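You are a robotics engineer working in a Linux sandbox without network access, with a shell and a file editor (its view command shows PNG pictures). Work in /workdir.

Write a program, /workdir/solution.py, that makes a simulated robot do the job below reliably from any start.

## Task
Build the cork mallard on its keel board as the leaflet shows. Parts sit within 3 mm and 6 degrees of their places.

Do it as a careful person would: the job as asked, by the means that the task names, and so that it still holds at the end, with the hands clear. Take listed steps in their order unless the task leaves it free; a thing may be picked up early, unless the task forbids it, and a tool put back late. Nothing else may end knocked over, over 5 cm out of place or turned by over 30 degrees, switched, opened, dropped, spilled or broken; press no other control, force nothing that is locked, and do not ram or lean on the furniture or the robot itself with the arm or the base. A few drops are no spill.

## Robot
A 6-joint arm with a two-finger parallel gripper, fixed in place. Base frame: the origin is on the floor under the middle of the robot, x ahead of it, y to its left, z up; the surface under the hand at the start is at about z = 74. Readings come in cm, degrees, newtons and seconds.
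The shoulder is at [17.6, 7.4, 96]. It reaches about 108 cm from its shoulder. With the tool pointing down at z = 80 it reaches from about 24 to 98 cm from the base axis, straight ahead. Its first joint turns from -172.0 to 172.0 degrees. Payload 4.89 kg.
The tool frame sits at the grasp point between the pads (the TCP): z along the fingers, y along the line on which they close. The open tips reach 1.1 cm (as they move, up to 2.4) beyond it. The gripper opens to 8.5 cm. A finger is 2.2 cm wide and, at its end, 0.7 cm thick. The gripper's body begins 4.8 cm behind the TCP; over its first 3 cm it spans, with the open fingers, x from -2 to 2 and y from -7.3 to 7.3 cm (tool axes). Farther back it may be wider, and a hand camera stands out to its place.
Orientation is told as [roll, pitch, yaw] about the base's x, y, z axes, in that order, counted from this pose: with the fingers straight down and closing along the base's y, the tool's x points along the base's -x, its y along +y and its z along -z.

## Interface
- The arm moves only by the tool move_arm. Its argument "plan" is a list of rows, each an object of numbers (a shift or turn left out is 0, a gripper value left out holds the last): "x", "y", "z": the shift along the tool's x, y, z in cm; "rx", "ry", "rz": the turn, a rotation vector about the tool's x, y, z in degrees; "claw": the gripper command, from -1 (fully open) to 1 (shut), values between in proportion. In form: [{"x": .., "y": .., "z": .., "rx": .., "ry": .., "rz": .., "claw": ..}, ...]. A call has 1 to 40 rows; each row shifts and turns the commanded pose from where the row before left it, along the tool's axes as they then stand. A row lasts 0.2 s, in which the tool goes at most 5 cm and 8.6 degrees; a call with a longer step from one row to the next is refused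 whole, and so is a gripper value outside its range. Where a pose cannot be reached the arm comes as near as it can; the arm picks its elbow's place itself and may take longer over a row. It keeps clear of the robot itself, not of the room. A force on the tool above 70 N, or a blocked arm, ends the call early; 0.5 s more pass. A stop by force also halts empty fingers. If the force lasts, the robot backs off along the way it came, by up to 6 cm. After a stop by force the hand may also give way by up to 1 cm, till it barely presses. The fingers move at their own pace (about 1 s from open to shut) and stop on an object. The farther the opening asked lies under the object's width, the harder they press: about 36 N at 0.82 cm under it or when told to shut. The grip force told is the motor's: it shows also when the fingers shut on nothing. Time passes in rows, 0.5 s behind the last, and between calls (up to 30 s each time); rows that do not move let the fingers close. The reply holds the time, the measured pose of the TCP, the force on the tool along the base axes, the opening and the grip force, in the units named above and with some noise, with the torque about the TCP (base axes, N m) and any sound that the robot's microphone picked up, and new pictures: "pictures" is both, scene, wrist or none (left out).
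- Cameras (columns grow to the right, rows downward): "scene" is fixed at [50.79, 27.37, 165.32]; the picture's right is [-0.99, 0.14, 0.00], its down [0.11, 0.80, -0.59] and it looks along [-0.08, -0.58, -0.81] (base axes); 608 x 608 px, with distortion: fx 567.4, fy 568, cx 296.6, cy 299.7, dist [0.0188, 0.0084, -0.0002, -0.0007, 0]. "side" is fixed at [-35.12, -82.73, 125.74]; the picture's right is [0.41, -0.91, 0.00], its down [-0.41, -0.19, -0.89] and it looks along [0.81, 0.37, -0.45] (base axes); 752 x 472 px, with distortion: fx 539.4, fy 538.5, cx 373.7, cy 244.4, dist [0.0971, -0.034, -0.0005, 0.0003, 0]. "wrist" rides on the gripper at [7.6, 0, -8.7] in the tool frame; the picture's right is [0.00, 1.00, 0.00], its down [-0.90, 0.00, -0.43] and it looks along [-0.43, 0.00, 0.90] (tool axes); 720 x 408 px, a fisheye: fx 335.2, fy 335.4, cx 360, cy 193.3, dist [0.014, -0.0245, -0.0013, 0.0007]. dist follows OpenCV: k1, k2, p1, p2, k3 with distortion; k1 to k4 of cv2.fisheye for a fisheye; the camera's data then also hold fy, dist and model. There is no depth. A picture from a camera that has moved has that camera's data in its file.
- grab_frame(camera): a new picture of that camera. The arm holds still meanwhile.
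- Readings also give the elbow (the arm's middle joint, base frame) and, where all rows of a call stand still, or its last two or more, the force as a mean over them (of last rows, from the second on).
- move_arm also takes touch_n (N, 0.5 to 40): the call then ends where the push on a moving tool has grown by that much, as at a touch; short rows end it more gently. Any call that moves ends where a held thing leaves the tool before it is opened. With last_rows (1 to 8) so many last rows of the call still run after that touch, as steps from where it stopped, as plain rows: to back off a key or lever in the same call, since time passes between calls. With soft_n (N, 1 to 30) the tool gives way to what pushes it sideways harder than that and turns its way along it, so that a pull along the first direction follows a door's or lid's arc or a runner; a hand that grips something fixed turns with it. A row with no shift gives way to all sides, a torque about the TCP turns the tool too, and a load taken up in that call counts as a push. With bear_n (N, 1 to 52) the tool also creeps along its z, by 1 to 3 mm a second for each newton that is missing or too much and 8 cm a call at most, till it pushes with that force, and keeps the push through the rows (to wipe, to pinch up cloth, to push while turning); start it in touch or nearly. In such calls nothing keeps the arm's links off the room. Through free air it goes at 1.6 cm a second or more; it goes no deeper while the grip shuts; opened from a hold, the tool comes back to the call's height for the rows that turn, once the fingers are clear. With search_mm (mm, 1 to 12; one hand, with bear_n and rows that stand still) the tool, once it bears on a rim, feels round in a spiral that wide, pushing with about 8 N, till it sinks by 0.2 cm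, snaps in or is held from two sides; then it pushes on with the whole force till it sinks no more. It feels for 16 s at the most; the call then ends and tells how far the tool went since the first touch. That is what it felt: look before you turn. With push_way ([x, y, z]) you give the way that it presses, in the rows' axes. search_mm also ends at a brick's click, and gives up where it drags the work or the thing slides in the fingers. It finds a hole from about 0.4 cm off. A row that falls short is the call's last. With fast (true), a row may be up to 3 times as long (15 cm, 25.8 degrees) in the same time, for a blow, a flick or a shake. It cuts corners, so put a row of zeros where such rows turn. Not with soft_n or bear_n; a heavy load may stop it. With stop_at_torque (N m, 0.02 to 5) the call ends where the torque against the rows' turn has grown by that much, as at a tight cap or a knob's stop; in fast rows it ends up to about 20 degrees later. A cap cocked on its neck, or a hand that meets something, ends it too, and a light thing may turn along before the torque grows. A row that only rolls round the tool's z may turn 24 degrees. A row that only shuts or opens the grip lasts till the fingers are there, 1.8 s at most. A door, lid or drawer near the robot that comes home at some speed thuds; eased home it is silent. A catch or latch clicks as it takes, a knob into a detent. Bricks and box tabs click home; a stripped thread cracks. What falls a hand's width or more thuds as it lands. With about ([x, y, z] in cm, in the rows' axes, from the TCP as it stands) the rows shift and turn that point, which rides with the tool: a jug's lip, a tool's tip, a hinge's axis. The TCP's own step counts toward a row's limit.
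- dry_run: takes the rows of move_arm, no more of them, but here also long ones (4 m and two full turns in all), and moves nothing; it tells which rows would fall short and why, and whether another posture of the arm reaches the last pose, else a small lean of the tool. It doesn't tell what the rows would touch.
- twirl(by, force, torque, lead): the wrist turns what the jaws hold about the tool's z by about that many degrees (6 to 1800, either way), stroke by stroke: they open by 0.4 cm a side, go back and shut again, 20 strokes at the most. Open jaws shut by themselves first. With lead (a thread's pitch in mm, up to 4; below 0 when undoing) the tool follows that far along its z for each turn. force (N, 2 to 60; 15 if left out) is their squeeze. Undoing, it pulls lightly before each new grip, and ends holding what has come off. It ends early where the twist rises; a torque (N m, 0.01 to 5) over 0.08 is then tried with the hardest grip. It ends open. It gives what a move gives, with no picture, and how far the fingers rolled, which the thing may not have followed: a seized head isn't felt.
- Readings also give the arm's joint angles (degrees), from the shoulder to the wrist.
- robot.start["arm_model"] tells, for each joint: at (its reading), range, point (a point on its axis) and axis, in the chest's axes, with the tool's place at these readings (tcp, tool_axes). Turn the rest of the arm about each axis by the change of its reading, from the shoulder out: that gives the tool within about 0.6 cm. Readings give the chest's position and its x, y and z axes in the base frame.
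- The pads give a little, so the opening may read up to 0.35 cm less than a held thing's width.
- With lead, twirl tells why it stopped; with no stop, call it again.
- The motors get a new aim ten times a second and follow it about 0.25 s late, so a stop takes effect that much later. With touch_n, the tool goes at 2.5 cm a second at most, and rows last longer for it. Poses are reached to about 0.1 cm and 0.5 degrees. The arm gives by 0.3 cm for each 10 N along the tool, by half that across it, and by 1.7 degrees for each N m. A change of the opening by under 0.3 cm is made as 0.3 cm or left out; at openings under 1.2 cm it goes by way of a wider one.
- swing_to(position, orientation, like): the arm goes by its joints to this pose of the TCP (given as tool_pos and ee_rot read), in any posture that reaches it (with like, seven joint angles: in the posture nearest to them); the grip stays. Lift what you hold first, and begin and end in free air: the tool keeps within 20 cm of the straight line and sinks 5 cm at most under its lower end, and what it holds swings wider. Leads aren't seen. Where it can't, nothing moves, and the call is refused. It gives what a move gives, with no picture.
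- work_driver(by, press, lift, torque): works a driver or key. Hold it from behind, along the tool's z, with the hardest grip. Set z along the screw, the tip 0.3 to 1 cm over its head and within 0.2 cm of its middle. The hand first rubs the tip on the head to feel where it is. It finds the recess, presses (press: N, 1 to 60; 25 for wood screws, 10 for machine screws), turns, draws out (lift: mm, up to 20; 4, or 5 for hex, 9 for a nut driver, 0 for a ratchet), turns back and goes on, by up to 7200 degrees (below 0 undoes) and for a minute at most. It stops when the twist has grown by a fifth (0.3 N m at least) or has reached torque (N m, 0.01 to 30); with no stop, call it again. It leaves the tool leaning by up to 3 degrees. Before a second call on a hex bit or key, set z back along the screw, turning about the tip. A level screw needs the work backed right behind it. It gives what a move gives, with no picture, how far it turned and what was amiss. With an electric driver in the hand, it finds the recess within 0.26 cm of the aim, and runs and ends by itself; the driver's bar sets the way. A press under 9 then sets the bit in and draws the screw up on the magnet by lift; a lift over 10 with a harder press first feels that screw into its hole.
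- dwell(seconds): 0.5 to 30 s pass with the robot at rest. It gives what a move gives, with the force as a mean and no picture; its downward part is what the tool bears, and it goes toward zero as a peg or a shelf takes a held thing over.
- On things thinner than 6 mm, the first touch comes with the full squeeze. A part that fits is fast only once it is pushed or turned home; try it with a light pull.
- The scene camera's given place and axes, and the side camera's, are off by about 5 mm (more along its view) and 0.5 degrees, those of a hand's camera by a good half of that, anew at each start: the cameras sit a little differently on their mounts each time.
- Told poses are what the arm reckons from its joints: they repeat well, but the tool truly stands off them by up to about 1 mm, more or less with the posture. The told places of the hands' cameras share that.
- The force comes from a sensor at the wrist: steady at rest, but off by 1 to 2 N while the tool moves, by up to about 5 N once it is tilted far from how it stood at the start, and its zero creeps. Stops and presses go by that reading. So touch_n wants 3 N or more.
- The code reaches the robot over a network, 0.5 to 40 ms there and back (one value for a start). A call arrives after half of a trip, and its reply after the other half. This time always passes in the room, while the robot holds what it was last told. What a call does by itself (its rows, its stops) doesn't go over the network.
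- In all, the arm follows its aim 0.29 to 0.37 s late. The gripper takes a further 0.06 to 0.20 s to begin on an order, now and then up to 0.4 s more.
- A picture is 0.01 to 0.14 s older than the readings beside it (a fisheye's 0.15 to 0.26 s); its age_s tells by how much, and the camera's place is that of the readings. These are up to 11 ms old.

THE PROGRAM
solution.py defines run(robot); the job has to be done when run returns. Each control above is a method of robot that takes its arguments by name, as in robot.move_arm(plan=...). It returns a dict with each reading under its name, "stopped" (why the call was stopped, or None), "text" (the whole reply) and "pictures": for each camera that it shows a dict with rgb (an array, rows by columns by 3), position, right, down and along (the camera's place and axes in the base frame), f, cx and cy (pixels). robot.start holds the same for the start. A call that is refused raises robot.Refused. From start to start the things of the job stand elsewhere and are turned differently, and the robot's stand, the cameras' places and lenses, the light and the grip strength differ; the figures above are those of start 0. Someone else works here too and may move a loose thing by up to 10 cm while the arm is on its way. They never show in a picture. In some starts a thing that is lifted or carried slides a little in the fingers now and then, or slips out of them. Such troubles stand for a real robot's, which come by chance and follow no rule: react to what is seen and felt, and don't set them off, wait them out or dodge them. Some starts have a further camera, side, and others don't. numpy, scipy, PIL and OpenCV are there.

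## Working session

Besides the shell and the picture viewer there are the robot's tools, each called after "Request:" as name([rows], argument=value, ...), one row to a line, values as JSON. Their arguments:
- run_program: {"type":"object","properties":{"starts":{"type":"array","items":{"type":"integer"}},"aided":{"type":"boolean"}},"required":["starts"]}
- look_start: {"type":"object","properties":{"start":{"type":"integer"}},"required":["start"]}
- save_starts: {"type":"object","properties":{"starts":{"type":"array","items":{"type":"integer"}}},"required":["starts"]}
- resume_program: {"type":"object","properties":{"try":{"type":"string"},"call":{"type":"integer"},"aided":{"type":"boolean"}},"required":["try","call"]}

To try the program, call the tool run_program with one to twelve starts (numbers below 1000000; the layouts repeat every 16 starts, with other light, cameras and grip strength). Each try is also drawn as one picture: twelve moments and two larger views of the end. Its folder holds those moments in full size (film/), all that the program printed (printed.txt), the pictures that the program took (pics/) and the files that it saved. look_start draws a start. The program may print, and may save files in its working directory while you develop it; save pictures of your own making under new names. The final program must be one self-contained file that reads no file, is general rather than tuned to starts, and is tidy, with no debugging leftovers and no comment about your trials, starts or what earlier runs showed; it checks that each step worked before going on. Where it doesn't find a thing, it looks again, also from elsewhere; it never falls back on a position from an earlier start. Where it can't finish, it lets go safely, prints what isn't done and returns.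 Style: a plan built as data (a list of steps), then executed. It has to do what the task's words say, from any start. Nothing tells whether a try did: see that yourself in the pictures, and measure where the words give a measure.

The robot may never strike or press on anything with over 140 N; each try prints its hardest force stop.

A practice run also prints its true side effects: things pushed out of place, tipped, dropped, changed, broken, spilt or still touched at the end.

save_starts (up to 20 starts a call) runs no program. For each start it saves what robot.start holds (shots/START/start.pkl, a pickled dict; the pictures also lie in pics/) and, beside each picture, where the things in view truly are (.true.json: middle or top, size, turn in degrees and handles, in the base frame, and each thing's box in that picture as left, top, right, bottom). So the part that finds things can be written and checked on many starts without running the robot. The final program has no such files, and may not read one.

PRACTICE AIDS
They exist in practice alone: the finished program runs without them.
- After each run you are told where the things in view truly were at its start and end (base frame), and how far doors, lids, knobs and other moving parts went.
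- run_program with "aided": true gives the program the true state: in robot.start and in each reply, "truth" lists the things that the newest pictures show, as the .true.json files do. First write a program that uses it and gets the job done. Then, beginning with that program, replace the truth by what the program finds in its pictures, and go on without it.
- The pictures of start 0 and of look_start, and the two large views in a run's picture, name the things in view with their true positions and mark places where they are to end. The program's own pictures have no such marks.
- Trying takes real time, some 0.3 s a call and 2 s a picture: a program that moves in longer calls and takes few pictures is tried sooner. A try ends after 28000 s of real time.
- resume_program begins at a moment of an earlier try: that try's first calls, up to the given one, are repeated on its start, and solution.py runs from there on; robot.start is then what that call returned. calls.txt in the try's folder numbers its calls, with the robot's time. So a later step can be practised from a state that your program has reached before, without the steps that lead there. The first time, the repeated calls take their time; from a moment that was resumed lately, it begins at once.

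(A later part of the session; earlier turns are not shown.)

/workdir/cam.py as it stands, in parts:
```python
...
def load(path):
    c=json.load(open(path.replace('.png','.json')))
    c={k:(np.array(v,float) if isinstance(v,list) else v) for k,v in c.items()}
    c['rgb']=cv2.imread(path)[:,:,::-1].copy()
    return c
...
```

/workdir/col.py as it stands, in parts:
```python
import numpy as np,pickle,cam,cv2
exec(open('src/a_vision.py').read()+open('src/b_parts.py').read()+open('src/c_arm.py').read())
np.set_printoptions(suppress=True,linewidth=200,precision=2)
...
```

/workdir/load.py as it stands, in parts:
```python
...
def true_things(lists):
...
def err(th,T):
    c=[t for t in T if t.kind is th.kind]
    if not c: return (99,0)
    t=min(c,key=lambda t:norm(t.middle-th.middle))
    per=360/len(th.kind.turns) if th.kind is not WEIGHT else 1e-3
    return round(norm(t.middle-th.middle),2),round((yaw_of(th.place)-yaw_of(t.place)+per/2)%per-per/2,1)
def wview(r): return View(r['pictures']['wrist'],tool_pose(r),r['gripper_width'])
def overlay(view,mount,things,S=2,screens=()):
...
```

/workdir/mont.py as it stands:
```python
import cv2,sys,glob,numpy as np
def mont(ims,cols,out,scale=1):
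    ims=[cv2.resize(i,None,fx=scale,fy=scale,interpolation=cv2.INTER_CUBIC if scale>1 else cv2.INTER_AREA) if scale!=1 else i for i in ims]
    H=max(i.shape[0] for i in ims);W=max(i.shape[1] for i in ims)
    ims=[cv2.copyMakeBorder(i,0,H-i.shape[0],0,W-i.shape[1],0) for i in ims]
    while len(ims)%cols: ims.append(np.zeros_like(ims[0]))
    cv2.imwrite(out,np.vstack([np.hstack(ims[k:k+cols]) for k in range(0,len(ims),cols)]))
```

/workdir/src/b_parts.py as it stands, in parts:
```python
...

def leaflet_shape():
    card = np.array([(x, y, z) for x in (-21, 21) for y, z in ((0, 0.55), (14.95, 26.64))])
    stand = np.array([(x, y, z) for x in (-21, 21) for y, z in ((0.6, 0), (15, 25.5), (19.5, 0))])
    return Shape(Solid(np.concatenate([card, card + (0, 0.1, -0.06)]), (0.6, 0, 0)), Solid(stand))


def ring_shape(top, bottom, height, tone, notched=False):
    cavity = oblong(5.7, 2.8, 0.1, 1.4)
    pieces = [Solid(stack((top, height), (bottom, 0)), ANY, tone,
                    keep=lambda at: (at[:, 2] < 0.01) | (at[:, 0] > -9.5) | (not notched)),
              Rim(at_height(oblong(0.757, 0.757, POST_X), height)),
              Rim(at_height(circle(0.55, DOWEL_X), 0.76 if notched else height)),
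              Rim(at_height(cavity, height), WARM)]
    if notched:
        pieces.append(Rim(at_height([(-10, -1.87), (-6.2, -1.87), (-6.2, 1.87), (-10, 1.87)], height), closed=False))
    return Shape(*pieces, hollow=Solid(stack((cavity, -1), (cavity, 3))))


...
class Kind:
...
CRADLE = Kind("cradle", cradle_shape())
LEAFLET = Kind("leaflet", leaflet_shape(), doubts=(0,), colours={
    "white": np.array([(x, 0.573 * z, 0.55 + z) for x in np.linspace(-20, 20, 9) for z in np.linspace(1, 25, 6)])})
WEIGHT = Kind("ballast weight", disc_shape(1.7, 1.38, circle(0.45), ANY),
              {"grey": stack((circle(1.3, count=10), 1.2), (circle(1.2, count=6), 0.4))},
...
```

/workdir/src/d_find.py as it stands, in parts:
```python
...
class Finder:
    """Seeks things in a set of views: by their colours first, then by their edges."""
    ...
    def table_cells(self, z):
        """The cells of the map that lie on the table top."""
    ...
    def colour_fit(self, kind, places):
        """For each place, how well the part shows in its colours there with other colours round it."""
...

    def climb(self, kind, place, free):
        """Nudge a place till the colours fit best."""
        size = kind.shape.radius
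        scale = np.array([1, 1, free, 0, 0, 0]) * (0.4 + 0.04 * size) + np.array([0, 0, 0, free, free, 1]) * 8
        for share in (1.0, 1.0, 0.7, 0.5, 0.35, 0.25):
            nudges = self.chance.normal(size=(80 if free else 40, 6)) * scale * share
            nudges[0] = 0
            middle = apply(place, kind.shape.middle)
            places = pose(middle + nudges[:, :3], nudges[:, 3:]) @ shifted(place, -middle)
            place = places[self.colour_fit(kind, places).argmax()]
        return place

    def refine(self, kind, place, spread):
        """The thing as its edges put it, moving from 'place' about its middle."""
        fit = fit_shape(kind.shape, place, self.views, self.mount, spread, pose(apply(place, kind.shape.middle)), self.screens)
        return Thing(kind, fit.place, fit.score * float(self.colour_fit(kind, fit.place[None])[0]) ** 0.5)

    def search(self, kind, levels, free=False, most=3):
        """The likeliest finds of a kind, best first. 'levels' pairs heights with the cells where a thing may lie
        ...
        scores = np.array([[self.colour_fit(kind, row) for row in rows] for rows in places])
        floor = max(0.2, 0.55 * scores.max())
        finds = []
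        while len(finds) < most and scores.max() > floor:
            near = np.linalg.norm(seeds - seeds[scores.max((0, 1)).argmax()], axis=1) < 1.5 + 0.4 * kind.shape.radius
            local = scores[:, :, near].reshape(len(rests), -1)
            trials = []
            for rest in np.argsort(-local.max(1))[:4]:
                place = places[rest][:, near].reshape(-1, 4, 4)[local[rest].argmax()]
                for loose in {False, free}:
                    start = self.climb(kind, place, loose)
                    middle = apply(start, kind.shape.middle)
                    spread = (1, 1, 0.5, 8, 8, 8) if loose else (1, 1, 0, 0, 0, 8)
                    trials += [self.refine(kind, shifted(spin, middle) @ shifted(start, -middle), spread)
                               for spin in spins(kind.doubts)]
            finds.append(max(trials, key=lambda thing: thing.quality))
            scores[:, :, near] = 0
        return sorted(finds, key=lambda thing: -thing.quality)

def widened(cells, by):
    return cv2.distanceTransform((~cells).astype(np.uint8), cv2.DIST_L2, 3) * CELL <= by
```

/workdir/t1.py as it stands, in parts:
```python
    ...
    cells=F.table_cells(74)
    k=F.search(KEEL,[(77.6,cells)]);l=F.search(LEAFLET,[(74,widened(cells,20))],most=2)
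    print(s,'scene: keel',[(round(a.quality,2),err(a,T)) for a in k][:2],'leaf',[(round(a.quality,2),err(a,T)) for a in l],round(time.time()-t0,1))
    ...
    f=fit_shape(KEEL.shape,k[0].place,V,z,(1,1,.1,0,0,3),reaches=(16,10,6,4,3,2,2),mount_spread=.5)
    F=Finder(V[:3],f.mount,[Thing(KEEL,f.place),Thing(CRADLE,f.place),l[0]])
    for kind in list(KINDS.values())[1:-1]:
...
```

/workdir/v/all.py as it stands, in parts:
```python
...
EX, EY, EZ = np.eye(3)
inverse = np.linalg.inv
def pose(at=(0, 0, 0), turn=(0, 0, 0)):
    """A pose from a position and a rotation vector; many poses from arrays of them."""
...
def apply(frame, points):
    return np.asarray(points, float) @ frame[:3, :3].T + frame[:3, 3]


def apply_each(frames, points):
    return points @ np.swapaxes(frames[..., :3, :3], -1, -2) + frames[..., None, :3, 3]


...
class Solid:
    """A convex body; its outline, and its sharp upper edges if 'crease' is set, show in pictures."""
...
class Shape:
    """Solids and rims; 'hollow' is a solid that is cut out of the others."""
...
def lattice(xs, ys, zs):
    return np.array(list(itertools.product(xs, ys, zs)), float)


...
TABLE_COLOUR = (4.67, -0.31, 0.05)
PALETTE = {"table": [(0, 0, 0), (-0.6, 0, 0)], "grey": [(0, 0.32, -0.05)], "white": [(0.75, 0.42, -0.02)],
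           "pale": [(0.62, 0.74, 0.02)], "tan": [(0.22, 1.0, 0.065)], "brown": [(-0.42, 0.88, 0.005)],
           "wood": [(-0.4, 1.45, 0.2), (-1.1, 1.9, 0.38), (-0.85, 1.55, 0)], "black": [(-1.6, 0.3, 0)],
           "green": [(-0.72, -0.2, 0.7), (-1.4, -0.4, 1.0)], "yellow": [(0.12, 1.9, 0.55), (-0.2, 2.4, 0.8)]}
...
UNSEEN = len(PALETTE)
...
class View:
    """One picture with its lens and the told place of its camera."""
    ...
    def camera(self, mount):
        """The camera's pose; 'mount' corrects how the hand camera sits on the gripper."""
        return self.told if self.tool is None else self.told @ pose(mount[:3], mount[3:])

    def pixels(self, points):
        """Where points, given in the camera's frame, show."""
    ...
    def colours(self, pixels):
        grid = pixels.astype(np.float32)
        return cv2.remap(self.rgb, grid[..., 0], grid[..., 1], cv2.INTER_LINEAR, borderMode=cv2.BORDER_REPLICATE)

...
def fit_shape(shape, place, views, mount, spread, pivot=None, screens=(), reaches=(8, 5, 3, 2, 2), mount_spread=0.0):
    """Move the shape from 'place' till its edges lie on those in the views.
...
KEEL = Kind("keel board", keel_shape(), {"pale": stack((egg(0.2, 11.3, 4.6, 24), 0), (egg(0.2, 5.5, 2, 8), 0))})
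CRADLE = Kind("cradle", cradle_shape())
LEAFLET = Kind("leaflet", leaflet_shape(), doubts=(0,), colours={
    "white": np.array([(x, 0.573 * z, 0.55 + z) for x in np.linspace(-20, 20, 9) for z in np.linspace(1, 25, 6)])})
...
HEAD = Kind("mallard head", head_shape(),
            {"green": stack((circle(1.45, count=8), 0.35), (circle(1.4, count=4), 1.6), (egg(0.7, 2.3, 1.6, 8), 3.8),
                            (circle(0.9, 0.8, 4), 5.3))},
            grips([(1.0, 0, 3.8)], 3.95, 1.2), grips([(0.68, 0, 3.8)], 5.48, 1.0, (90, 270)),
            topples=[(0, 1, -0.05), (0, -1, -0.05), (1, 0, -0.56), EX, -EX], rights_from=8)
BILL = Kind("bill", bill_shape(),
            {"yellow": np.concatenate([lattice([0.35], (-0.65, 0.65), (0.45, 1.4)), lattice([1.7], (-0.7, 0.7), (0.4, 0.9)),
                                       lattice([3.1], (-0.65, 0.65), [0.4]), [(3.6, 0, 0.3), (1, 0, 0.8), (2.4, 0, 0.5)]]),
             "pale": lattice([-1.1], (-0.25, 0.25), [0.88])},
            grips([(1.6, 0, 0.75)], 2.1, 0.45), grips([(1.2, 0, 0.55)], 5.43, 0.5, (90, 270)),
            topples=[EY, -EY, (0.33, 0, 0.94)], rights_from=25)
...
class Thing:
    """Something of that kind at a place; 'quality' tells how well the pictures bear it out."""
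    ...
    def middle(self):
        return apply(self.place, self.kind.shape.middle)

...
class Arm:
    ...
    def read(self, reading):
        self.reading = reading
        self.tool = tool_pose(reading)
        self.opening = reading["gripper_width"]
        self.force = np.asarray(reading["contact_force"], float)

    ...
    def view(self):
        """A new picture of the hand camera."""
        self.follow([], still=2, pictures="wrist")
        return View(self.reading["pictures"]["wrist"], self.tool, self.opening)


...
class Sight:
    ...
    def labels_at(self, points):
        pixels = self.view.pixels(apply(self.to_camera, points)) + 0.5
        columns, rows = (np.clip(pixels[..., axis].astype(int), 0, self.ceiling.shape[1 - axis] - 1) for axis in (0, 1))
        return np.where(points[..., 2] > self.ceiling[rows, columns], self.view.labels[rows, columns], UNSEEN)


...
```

View /workdir/v/a.png

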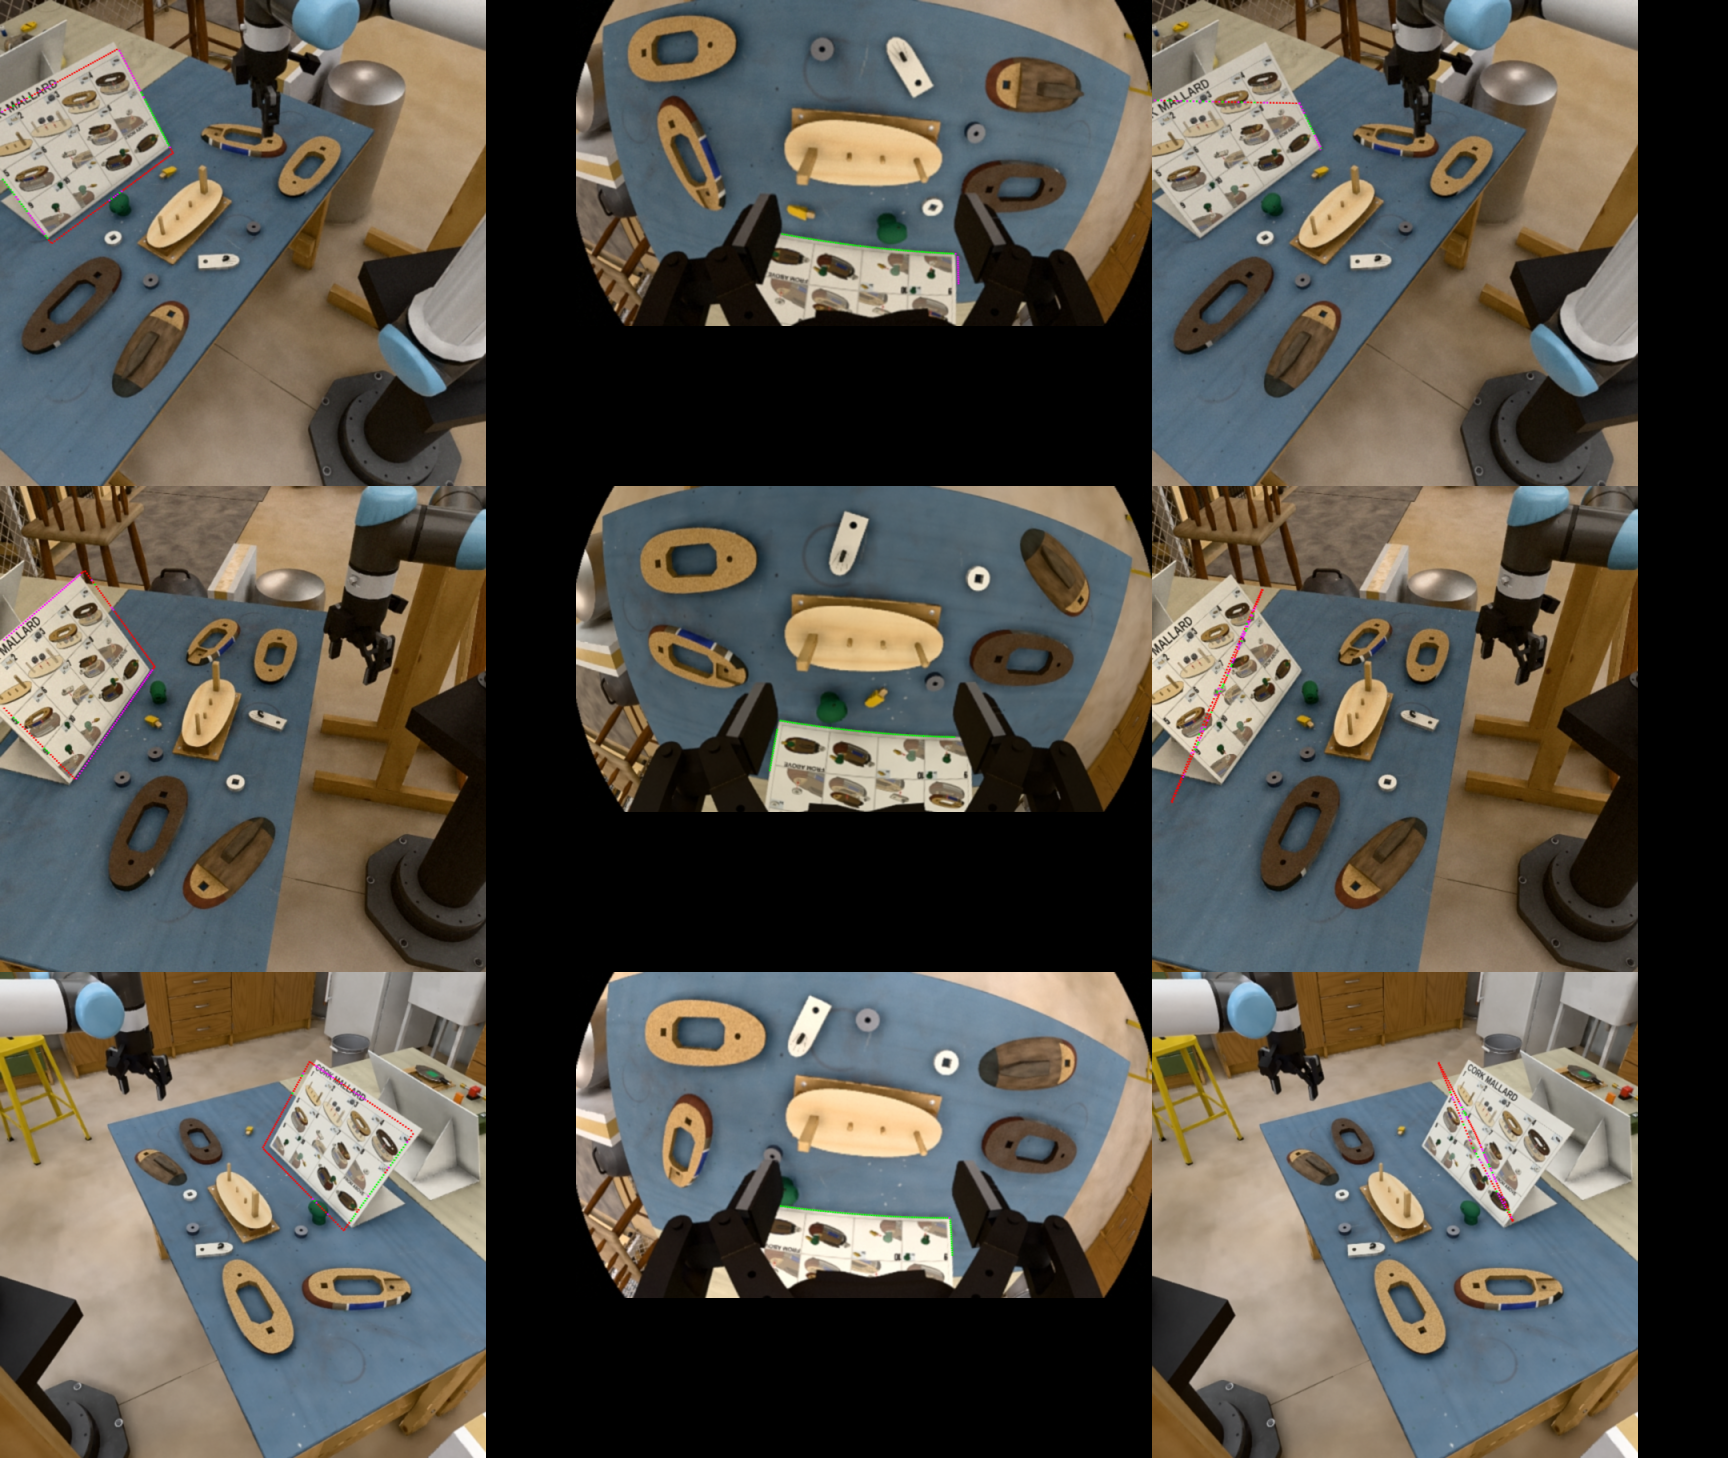

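```bash
cd /workdir; python - <<'E'
import re
p='src/b_parts.py';s=open(p).read()
a=s.index('def leaflet_shape');b=s.index('def ring_shape')
s=s[:a]+'''def on_card(xs, heights, behind=0.0):
    """Points of the leaflet, which leans back on its stand."""
    return np.array([(x, 0.573 * (z - 0.55) + behind, z) for x in xs for z in heights])


def leaflet_shape():
    return Shape(Solid(np.concatenate([on_card((-21, 21), (0.55, 26.64), behind) for behind in (0, 0.1)]), (0.6, 0, 0)))


def stand_shape():
    return Shape(Solid(np.concatenate([on_card((-21, 21), (0, 26.64)), lattice((-21, 21), [19.5], [0])])))


'''+s[b:]
a=s.index('LEAFLET = ');b=s.index('WEIGHT = ')
s=s[:a]+'''LEAFLET = Kind("leaflet", leaflet_shape(), {"white": on_card(np.linspace(-20, 20, 9), (1.2, 5, 10, 15, 20, 25)),
                                            "table": lattice(np.linspace(-20, 20, 12), (-1.5, -3), [0.55])}, doubts=(0,))
STAND = Kind("leaflet's stand", stand_shape())
'''+s[b:]
open(p,'w').write(s)
E
sed -i "s/(74,widened(cells,20))/(74.55,widened(cells,20))/g; s/Thing(CRADLE,f.place),l\[0\]/Thing(CRADLE,f.place),Thing(STAND,l[0].place)/" t1.py
(python t1.py 16 17 18 19 20 21 22 23 > v/1.txt 2>&1 & python t1.py 24 25 26 27 28 29 30 31 > v/2.txt 2>&1; wait); cat v/1.txt v/2.txt | sed 's/np.float64//g; s/keel.*leaf/leaf/'
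```

```text
16 scene: leaf [(0.44, (11.0, (0.4))), (0.24, (7.06, (0.4)))] 0.5
16 wrist: leaf [(0.28, (9.7, (-0.4))), (0.27, (82.81, (94.2)))] 2.5
    tan cork ring      [(0.89, 0.15, 0.2), (0.45, 21.28, -72.9), (0.1, 12.39, -90.6)] 0.6
17 scene: leaf [(0.76, (1.83, (0.5))), (0.24, (17.65, (46.7)))] 0.7
17 wrist: leaf [(0.54, (2.12, (0.7))), (0.28, (20.44, (-0.2)))] 2.1
    bill               [(0.57, 0.18, 0.8)] 0.1
18 scene: leaf [(0.73, (1.69, (0.5))), (0.2, (19.21, (48.4)))] 0.5
18 wrist: leaf [(0.65, (0.73, (-0.1))), (0.17, (20.88, (-76.6)))] 1.9
    bill               [] 0.0
19 scene: leaf [(0.55, (1.7, (1.9))), (0.35, (24.58, (-48.4)))] 0.6
19 wrist: leaf [(0.53, (0.86, (0.7))), (0.29, (29.31, (-48.8)))] 2.0
20 scene: leaf [(0.55, (2.35, (-1.5))), (0.22, (21.56, (39.7)))] 0.5
20 wrist: leaf [(0.5, (0.72, (-0.3))), (0.31, (87.98, (87.4)))] 1.8
    mallard head       [(0.57, 0.09, 12.2)] 0.1
21 scene: leaf [(0.4, (5.05, (-0.1))), (0.22, (17.97, (55.4)))] 0.5
21 wrist: leaf [(0.69, (1.26, (-0.2))), (0.51, (6.64, (-0.3)))] 3.2
    mallard head       [(0.31, 1.2, 135.1)] 0.1
    bill               [(0.6, 0.13, -0.1)] 0.1
22 scene: leaf [(0.3, (7.14, (0.6))), (0.26, (20.75, (45.5)))] 0.5
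22 wrist: leaf [(0.46, (5.98, (0.3))), (0.36, (15.86, (0.3)))] 1.8
    bill               [(0.57, 0.19, -1.3)] 0.1
23 scene: leaf [(0.76, (0.63, (0.7))), (0.13, (14.68, (-51.4)))] 0.5
23 wrist: leaf [(0.11, (4.68, (-11.5))), (0.1, (21.53, (-57.5)))] 1.9
    mallard head       [(0.51, 0.06, 1.7)] 0.1
24 scene: leaf [(0.87, (0.92, (-0.2))), (0.25, (25.39, (48.3)))] 0.6
24 wrist: leaf [(0.51, (0.92, (-0.2))), (0.1, (18.1, (-21.2)))] 2.2
    mallard head       [(0.47, 0.3, 33.1)] 0.2
25 scene: leaf [(0.8, (1.49, (0.2))), (0.31, (26.77, (-41.0)))] 0.6
25 wrist: leaf [(0.52, (0.75, (0.3))), (0.19, (25.11, (-40.6)))] 2.0
    mallard head       [(0.62, 0.3, -20.2), (0.16, 3.55, 85.8)] 0.2
26 scene: leaf [(0.38, (10.01, (0.6))), (0.26, (16.94, (-89.6)))] 0.5
26 wrist: leaf [(0.74, (0.6, (0.4))), (0.22, (16.33, (-89.6)))] 1.8
27 scene: leaf [(0.4, (4.71, (-0.3))), (0.1, (27.24, (-131.4)))] 0.5
27 wrist: leaf [(0.56, (0.44, (-0.7))), (0.1, (28.15, (-130.6)))] 1.9
28 scene: leaf [(0.35, (4.37, (-3.2))), (0.24, (19.9, (-49.3)))] 0.5
28 wrist: leaf [(0.42, (1.98, (-0.4))), (0.17, (22.13, (-49.3)))] 2.0
    bill               [(0.52, 0.22, -0.1)] 0.1
29 scene: leaf [(0.82, (0.92, (0.3))), (0.12, (12.29, (-71.6)))] 0.5
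29 wrist: leaf [(0.61, (0.6, (0.8))), (0.25, (82.25, (88.1)))] 2.2
    tan cork ring      [(0.93, 0.05, 0.5), (0.5, 22.97, 86.9), (0.21, 11.5, 97.3)] 0.8
    bill               [(0.41, 0.13, -0.5)] 0.1
30 scene: leaf [(0.5, (2.41, (-1.1))), (0.07, (16.86, (70.8)))] 0.5
30 wrist: leaf [(0.56, (0.47, (0.2))), (0.13, (25.33, (10.5)))] 1.8
    mallard head       [(0.47, 1.13, -101.4), (0.45, 0.32, 36.2)] 0.3
31 scene: leaf [(0.29, (5.8, (1.3))), (0.26, (25.76, (52.8)))] 0.5
31 wrist: leaf [(0.5, (80.67, (93.5))), (0.31, (3.5, (-0.4)))] 1.9
    tan cork ring      [(0.85, 0.17, 0.5), (0.5, 26.32, -73.7), (0.17, 12.12, 108.6)] 0.6
```

```bash
cd /workdir; python - <<'E'
p='src/b_parts.py';s=open(p).read()
a=s.index('LEAFLET = ');b=s.index('STAND = ')
s=s[:a]+'''LEAFLET = Kind("leaflet", leaflet_shape(),
               {"white": on_card((-20.5, -19, -15, -9, -3, 3, 9, 15, 19, 20.5), (1.1, 2.5, 6, 11, 18, 25)),
                "table": np.concatenate([lattice(np.linspace(-24, 24, 13), (-1.5, -3), [0.55]),
                                         on_card((-25, -22.5, 22.5, 25), (0.55, 2, 4, 6))])}, doubts=(0,))
'''+s[b:]
open(p,'w').write(s)
E
sed -i "s/most=2/most=4/g" t1.py
(python t1.py 16 17 18 19 20 21 22 23 > v/1.txt 2>&1 & python t1.py 24 25 26 27 28 29 30 31 > v/2.txt 2>&1; wait); cat v/1.txt v/2.txt | grep leaf | sed 's/np.float64//g; s/keel.*leaf/leaf/'
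```

```text
16 scene: leaf [(0.5, (2.07, (0.4))), (0.14, (10.24, (-72.4))), (0.12, (14.9, (-110.5))), (0.08, (20.37, (50.0)))] 0.5
16 wrist: leaf [(0.49, (0.7, (-0.3))), (0.35, (71.0, (94.2))), (0.23, (15.3, (-90.1))), (0.18, (22.57, (-0.4)))] 2.1
17 scene: leaf [(0.74, (1.82, (0.4))), (0.34, (22.46, (-0.3))), (0.3, (25.09, (46.9))), (0.19, (9.16, (18.6)))] 0.5
17 wrist: leaf [(0.52, (0.55, (-0.2))), (0.11, (12.2, (-84.8))), (0.1, (15.25, (-101.0))), (0.05, (26.96, (-104.2)))] 2.0
18 scene: leaf [(0.72, (1.69, (0.5))), (0.14, (12.26, (12.9))), (0.12, (14.15, (-94.9))), (0.06, (16.32, (-126.9)))] 0.5
18 wrist: leaf [(0.65, (0.73, (-0.1))), (0.12, (18.26, (39.3))), (0.1, (17.16, (-100.6))), (0.1, (23.41, (-56.6)))] 2.1
19 scene: leaf [(0.53, (1.74, (1.9))), (0.3, (22.93, (-48.3))), (0.08, (25.25, (107.6))), (0.06, (16.35, (75.8)))] 0.5
19 wrist: leaf [(0.54, (0.86, (0.7))), (0.29, (31.58, (-48.9))), (0.24, (15.94, (0.6))), (0.13, (17.06, (86.2)))] 2.0
20 scene: leaf [(0.53, (1.92, (-1.3))), (0.23, (25.91, (39.8))), (0.16, (9.84, (15.8))), (0.15, (12.86, (-127.2)))] 0.5
20 wrist: leaf [(0.5, (0.72, (-0.3))), (0.19, (24.33, (39.5))), (0.14, (13.94, (-122.6))), (0.04, (23.79, (-111.4)))] 1.9
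21 scene: leaf [(0.7, (1.34, (1.0))), (0.21, (17.88, (55.6))), (0.15, (13.02, (-11.0))), (0.11, (19.16, (-67.3)))] 0.5
21 wrist: leaf [(0.68, (1.25, (-0.2))), (0.29, (71.05, (85.1))), (0.13, (18.0, (55.5))), (0.1, (21.47, (-66.0)))] 2.0
22 scene: leaf [(0.64, (2.2, (1.7))), (0.31, (23.5, (-1.6))), (0.23, (20.87, (45.4))), (0.1, (14.36, (-136.9)))] 0.4
22 wrist: leaf [(0.53, (1.54, (0.5))), (0.34, (23.19, (0.3))), (0.21, (23.64, (45.3))), (0.11, (19.9, (-61.0)))] 1.9
23 scene: leaf [(0.77, (0.63, (0.7))), (0.13, (18.4, (-40.7))), (0.11, (10.66, (-55.8))), (0.09, (20.71, (43.4)))] 0.4
23 wrist: leaf [(0.67, (0.54, (0.1))), (0.38, (9.42, (0.2))), (0.14, (15.61, (-45.4))), (0.09, (23.91, (-39.7)))] 2.0
24 scene: leaf [(0.85, (0.92, (-0.2))), (0.33, (78.25, (170.9))), (0.29, (29.45, (48.3))), (0.11, (13.01, (9.3)))] 0.5
24 wrist: leaf [(0.18, (25.99, (48.3))), (0.13, (13.8, (-87.4))), (0.11, (10.63, (-125.2))), (0.08, (24.26, (-35.5)))] 2.0
25 scene: leaf [(0.79, (1.49, (0.2))), (0.79, (1.49, (0.2))), (0.32, (41.51, (-0.2))), (0.26, (20.91, (-34.0)))] 0.5
25 wrist: leaf [(0.52, (0.78, (0.3))), (0.32, (40.83, (-0.2))), (0.17, (18.52, (-32.7))), (0.13, (6.15, (13.4)))] 1.9
26 scene: leaf [(0.8, (0.76, (0.6))), (0.11, (11.79, (12.6))), (0.11, (12.32, (-88.8))), (0.1, (15.54, (-118.5)))] 0.5
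26 wrist: leaf [(0.74, (0.6, (0.4))), (0.33, (17.24, (0.3))), (0.15, (24.12, (-51.8))), (0.11, (14.04, (-65.2)))] 1.9
27 scene: leaf [(0.82, (1.19, (-0.1))), (0.17, (20.79, (51.1))), (0.11, (13.02, (-108.0))), (0.11, (19.31, (-118.5)))] 0.5
27 wrist: leaf [(0.56, (0.44, (-0.7))), (0.12, (13.15, (-89.1))), (0.1, (19.72, (-65.2))), (0.09, (12.35, (-78.5)))] 2.0
28 scene: leaf [(0.81, (1.57, (-0.3))), (0.16, (14.04, (-31.8))), (0.15, (17.71, (89.7))), (0.1, (18.22, (22.4)))] 0.5
28 wrist: leaf [(0.41, (1.97, (-0.4))), (0.14, (20.43, (-49.2))), (0.14, (16.78, (7.9))), (0.11, (13.43, (-49.3)))] 2.0
29 scene: leaf [(0.83, (0.92, (0.3))), (0.14, (21.7, (45.5))), (0.12, (15.39, (-75.3))), (0.08, (15.52, (-20.2)))] 0.5
29 wrist: leaf [(0.61, (0.6, (0.8))), (0.28, (19.17, (0.7))), (0.23, (69.76, (90.1))), (0.1, (13.12, (-113.8)))] 2.0
30 scene: leaf [(0.5, (2.31, (-1.1))), (0.15, (14.48, (-95.7))), (0.14, (14.27, (14.5))), (0.13, (11.65, (-41.4)))] 0.5
30 wrist: leaf [(0.56, (0.47, (0.2))), (0.15, (8.62, (4.0))), (0.14, (18.94, (-56.8))), (0.11, (25.3, (24.4)))] 2.0
31 scene: leaf [(0.53, (1.44, (-0.8))), (0.24, (22.48, (52.8))), (0.17, (14.13, (-90.0))), (0.12, (10.75, (-99.3)))] 0.5
31 wrist: leaf [(0.35, (0.15, (2.2))), (0.17, (22.64, (52.8))), (0.16, (11.7, (-103.3))), (0.14, (22.84, (100.1)))] 1.9
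```

```bash
cd /workdir; python - <<'E'
p='src/d_find.py';s=open(p).read()
a=s.index('    def climb');b=s.index('    def refine')
s=s[:a]+'''    def climb(self, kind, places, free):
        """Nudge the places, keeping the best each time, till the colours fit; 'free' lets them tilt and rise."""
        scale = np.array([1, 1, free, 0, 0, 0]) * (0.35 + 0.05 * kind.shape.radius) + np.array([0, 0, 0, free, free, 1]) * 7
        for share in (1.0, 1.0, 0.8, 0.6, 0.4, 0.25):
            copies = np.repeat(places, 16 if free else 10, 0)
            nudges = self.chance.normal(size=(len(copies), 6)) * scale * share
            middles = apply_each(copies, kind.shape.middle[None])[:, 0]
            places = np.concatenate([places, pose(middles + nudges[:, :3], nudges[:, 3:]) @ pose(-middles) @ copies])
            places = places[np.argsort(-self.colour_fit(kind, places))[:8]]
        return places[0]

'''+s[b:]
s=s.replace('''                place = places[rest][:, near].reshape(-1, 4, 4)[local[rest].argmax()]
''','''                best = places[rest][:, near].reshape(-1, 4, 4)[np.argsort(-local[rest])[:16]]
''').replace('self.climb(kind, place, loose)','self.climb(kind, best, loose)')
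open(p,'w').write(s)
E
cat >> load.py <<'E'
SHOW=np.array([(160,90,40),(255,0,255),(255,255,255),(170,230,255),(60,160,230),(20,50,110),(0,100,160),(0,0,0),(0,200,0),(0,255,255),(90,90,90)],np.uint8)
def crop(view,mount,thing,things,r=45,S=3,sight=None):
    c=view.pixels(apply(inverse(view.camera(mount)),thing.middle)).astype(int)
    im=overlay(view,mount,things,S);lab=SHOW[view.labels]
    if sight is not None: lab=np.where(sight.ceiling[...,None]>0,lab//2,lab)
    lab=cv2.resize(lab,None,fx=S,fy=S,interpolation=cv2.INTER_NEAREST)
    return [cv2.getRectSubPix(i,(2*r*S,2*r*S),(float(c[0]*S),float(c[1]*S))) for i in (im,lab)]
E
cat > t2.py <<'E'
from load import *
ims=[]
for s,kind in ((21,HEAD),(24,HEAD),(30,HEAD),(18,BILL),(29,BILL)):
    st,out=pickle.load(open(glob.glob(f'runs/00[89]_start{s}/views.pkl')[0],'rb'))
    T=true_things([st['truth']]+[o['truth'] for o in out]);z=np.zeros(6)
    V=[wview(o) for o in out];S=View(st['pictures']['scene'])
    g=lambda k:[t for t in T if t.kind is k][0]
    f=fit_shape(KEEL.shape,g(KEEL).place,V,z,(1,1,.1,0,0,3),reaches=(16,10,6,4,3,2,2),mount_spread=.5)
    F=Finder(V[:3],f.mount,[Thing(KEEL,f.place),Thing(CRADLE,f.place),Thing(STAND,g(LEAFLET).place)])
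    cells=widened(F.table_cells(74),3)
    r=F.search(kind,[(74,cells)]);t=g(kind)
    print(s,[(round(a.quality,2),err(a,T)) for a in r],F.colour_fit(kind,np.array([t.place]+[a.place for a in r])),F.refine(kind,t.place,(1,1,0,0,0,8)).quality)
    for v,sg in zip(V,F.sights): ims+=crop(v,f.mount,t,r[:1],sight=sg)
mont(ims,6,'v/a.png',1)
E
python t2.py
```

```text
21 [(0.29, (1.17, np.float64(133.0)))] [0.42 0.47] 0.5565218262199009
24 [(0.81, (0.11, np.float64(0.8)))] [0.91 0.91] 0.790582223708081
30 [(0.72, (0.09, np.float64(0.7))), (0.51, (1.12, np.float64(-99.2)))] [0.94 0.94 0.9 ] 0.707735436324445
18 [] [0.3] 0.4469190348189101
29 [(0.41, (0.13, np.float64(-1.6)))] [0.32 0.3 ] 0.405537721531097
```

View /workdir/v/a.png

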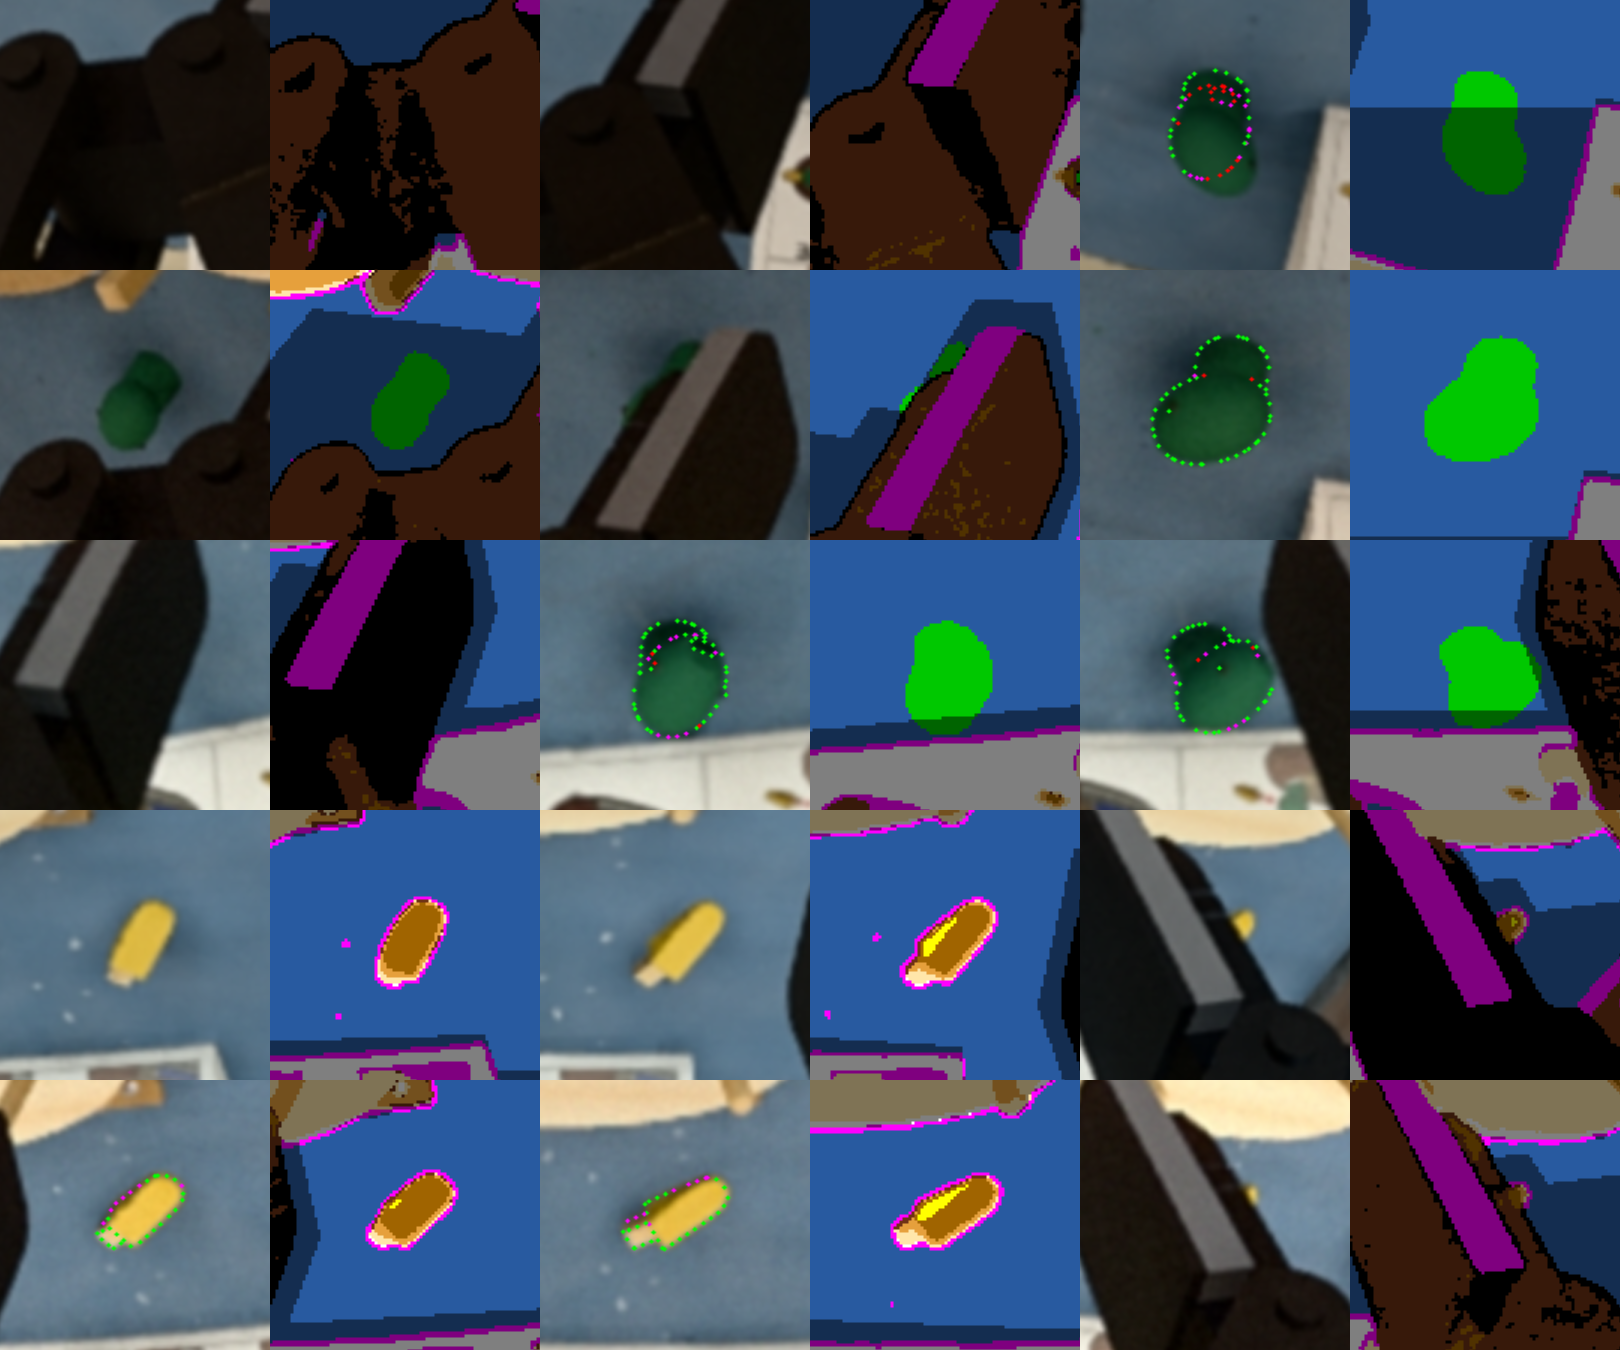

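```bash
cd /workdir; cat > t3.py <<'E'
from load import *
import collections
D=collections.defaultdict(list)
for s in range(16,32):
    st,out=pickle.load(open(glob.glob(f'runs/00[89]_start{s}/views.pkl')[0],'rb'))
    T=true_things([st['truth']]+[o['truth'] for o in out]);z=np.zeros(6)
    V=[wview(o) for o in out]
    g=lambda k:[t for t in T if t.kind is k][0]
    f=fit_shape(KEEL.shape,g(KEEL).place,V,z,(1,1,.1,0,0,3),reaches=(16,10,6,4,3,2,2),mount_spread=.5)
    F=Finder(V,f.mount,[Thing(KEEL,f.place),Thing(CRADLE,f.place)])
    for v,sg in zip(V,F.sights):
        logs = np.log(v.rgb + 8) @ np.array([(1 / 3, 1, -0.5), (1 / 3, 0, 1), (1 / 3, -1, -0.5)], np.float32)
        samples, table = logs[::4, ::4].reshape(-1, 3), np.array(TABLE_COLOUR)
        for share in (1.0, 0.6, 0.4):
            near = (np.abs(samples - table) < share * np.array([0.9, 0.3, 0.15])).all(1)
            table = np.median(samples[near], 0)
        D['tableabs'].append(table[None])
        for t in T:
            if t.kind is LEAFLET: continue
            P=apply(t.place,next(iter(t.kind.colours.values())))+(EZ*.01)
            L=sg.labels_at(P);px=v.pixels(apply(sg.to_camera,P)).round().astype(int)[L!=UNSEEN]
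            D[t.kind.name].append(logs[px[:,1],px[:,0]]-table);D[t.kind.name+' L'].append(L[L!=UNSEEN])
for k,v in D.items():
    v=np.concatenate(v)
    if v.ndim==1: print('     ',{n:round(float((v==i).mean()),2) for i,n in enumerate(PALETTE) if (v==i).mean()>.01})
    else:
        print(k,len(v),*np.percentile(v,[5,25,50,75,95],axis=0).T)
        if k=='bill':
            from scipy.cluster.vq import kmeans2
            c,l=kmeans2(v/np.array([.35,.12,.1]),7,seed=0);print(np.column_stack([c*[.35,.12,.1],np.bincount(l)]))
E
python t3.py
```

```text
tableabs 96 [4.49 4.57 4.67 4.76 4.9 ] [-0.4  -0.34 -0.28 -0.24 -0.15] [0.02 0.03 0.04 0.05 0.06]
ballast weight 2316 [-0.71  0.01  0.12  0.22  0.29] [0.16 0.3  0.32 0.34 0.38] [-0.06 -0.05 -0.05 -0.04 -0.04]
      {'table': 0.06, 'grey': 0.94}
tan cork ring 1436 [0.14 0.18 0.21 0.23 0.27] [0.93 0.97 1.01 1.06 1.12] [0.05 0.06 0.07 0.08 0.1 ]
      {'tan': 1.0}
dark cork ring 1333 [-0.62 -0.56 -0.51 -0.46 -0.41] [0.71 0.82 0.91 0.99 1.08] [-0.04 -0.02 -0.    0.02  0.04]
      {'brown': 1.0}
notched cork ring 1545 [-0.13  0.19  0.23  0.26  0.3 ] [0.82 0.96 1.01 1.07 1.18] [0.03 0.06 0.07 0.09 0.12]
      {'pale': 0.05, 'tan': 0.9, 'wood': 0.04}
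tail board 1501 [0.4  0.63 0.69 0.75 0.81] [0.37 0.43 0.45 0.47 0.5 ] [-0.03 -0.02 -0.02 -0.01  0.  ]
      {'grey': 0.02, 'white': 0.96}
cork back 1180 [-0.91 -0.58 -0.42 -0.31 -0.2 ] [0.37 0.69 0.87 1.   1.2 ] [-0.02  0.01  0.03  0.06  0.12]
      {'grey': 0.11, 'tan': 0.03, 'brown': 0.75, 'wood': 0.06, 'black': 0.05}
neck collar 1225 [0.55 0.69 0.76 0.81 0.9 ] [0.3  0.37 0.4  0.43 0.45] [-0.03 -0.03 -0.02 -0.02 -0.  ]
      {'white': 0.99}
mallard head 1005 [-1.65 -1.28 -0.99 -0.71 -0.55] [-0.63 -0.47 -0.32 -0.16 -0.06] [0.59 0.7  0.78 0.87 0.98]
      {'green': 0.99}
bill 726 [-0.75 -0.05  0.07  0.18  0.27] [1.41 1.68 1.99 2.31 2.69] [0.31 0.44 0.57 0.71 0.91]
[[  0.21   1.48   0.34 118.  ]
 [ -0.04   2.12   0.63 116.  ]
 [  0.15   1.7    0.45 115.  ]
 [ -0.09   2.34   0.73 152.  ]
 [  0.08   1.89   0.53 118.  ]
 [ -0.44   2.68   0.9   91.  ]
 [  0.26   1.06   0.14  16.  ]]
      {'tan': 0.02, 'wood': 0.18, 'yellow': 0.81}
keel board 2248 [0.47 0.54 0.59 0.65 0.71] [0.61 0.7  0.75 0.8  0.87] [0.02 0.02 0.03 0.04 0.07]
      {'white': 0.02, 'pale': 0.96, 'tan': 0.01}
scipy/_lib/_util.py:352: UserWarning: One of the clusters is empty. Re-run kmeans with a different initialization.
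  return fun(*args, **kwargs)
```

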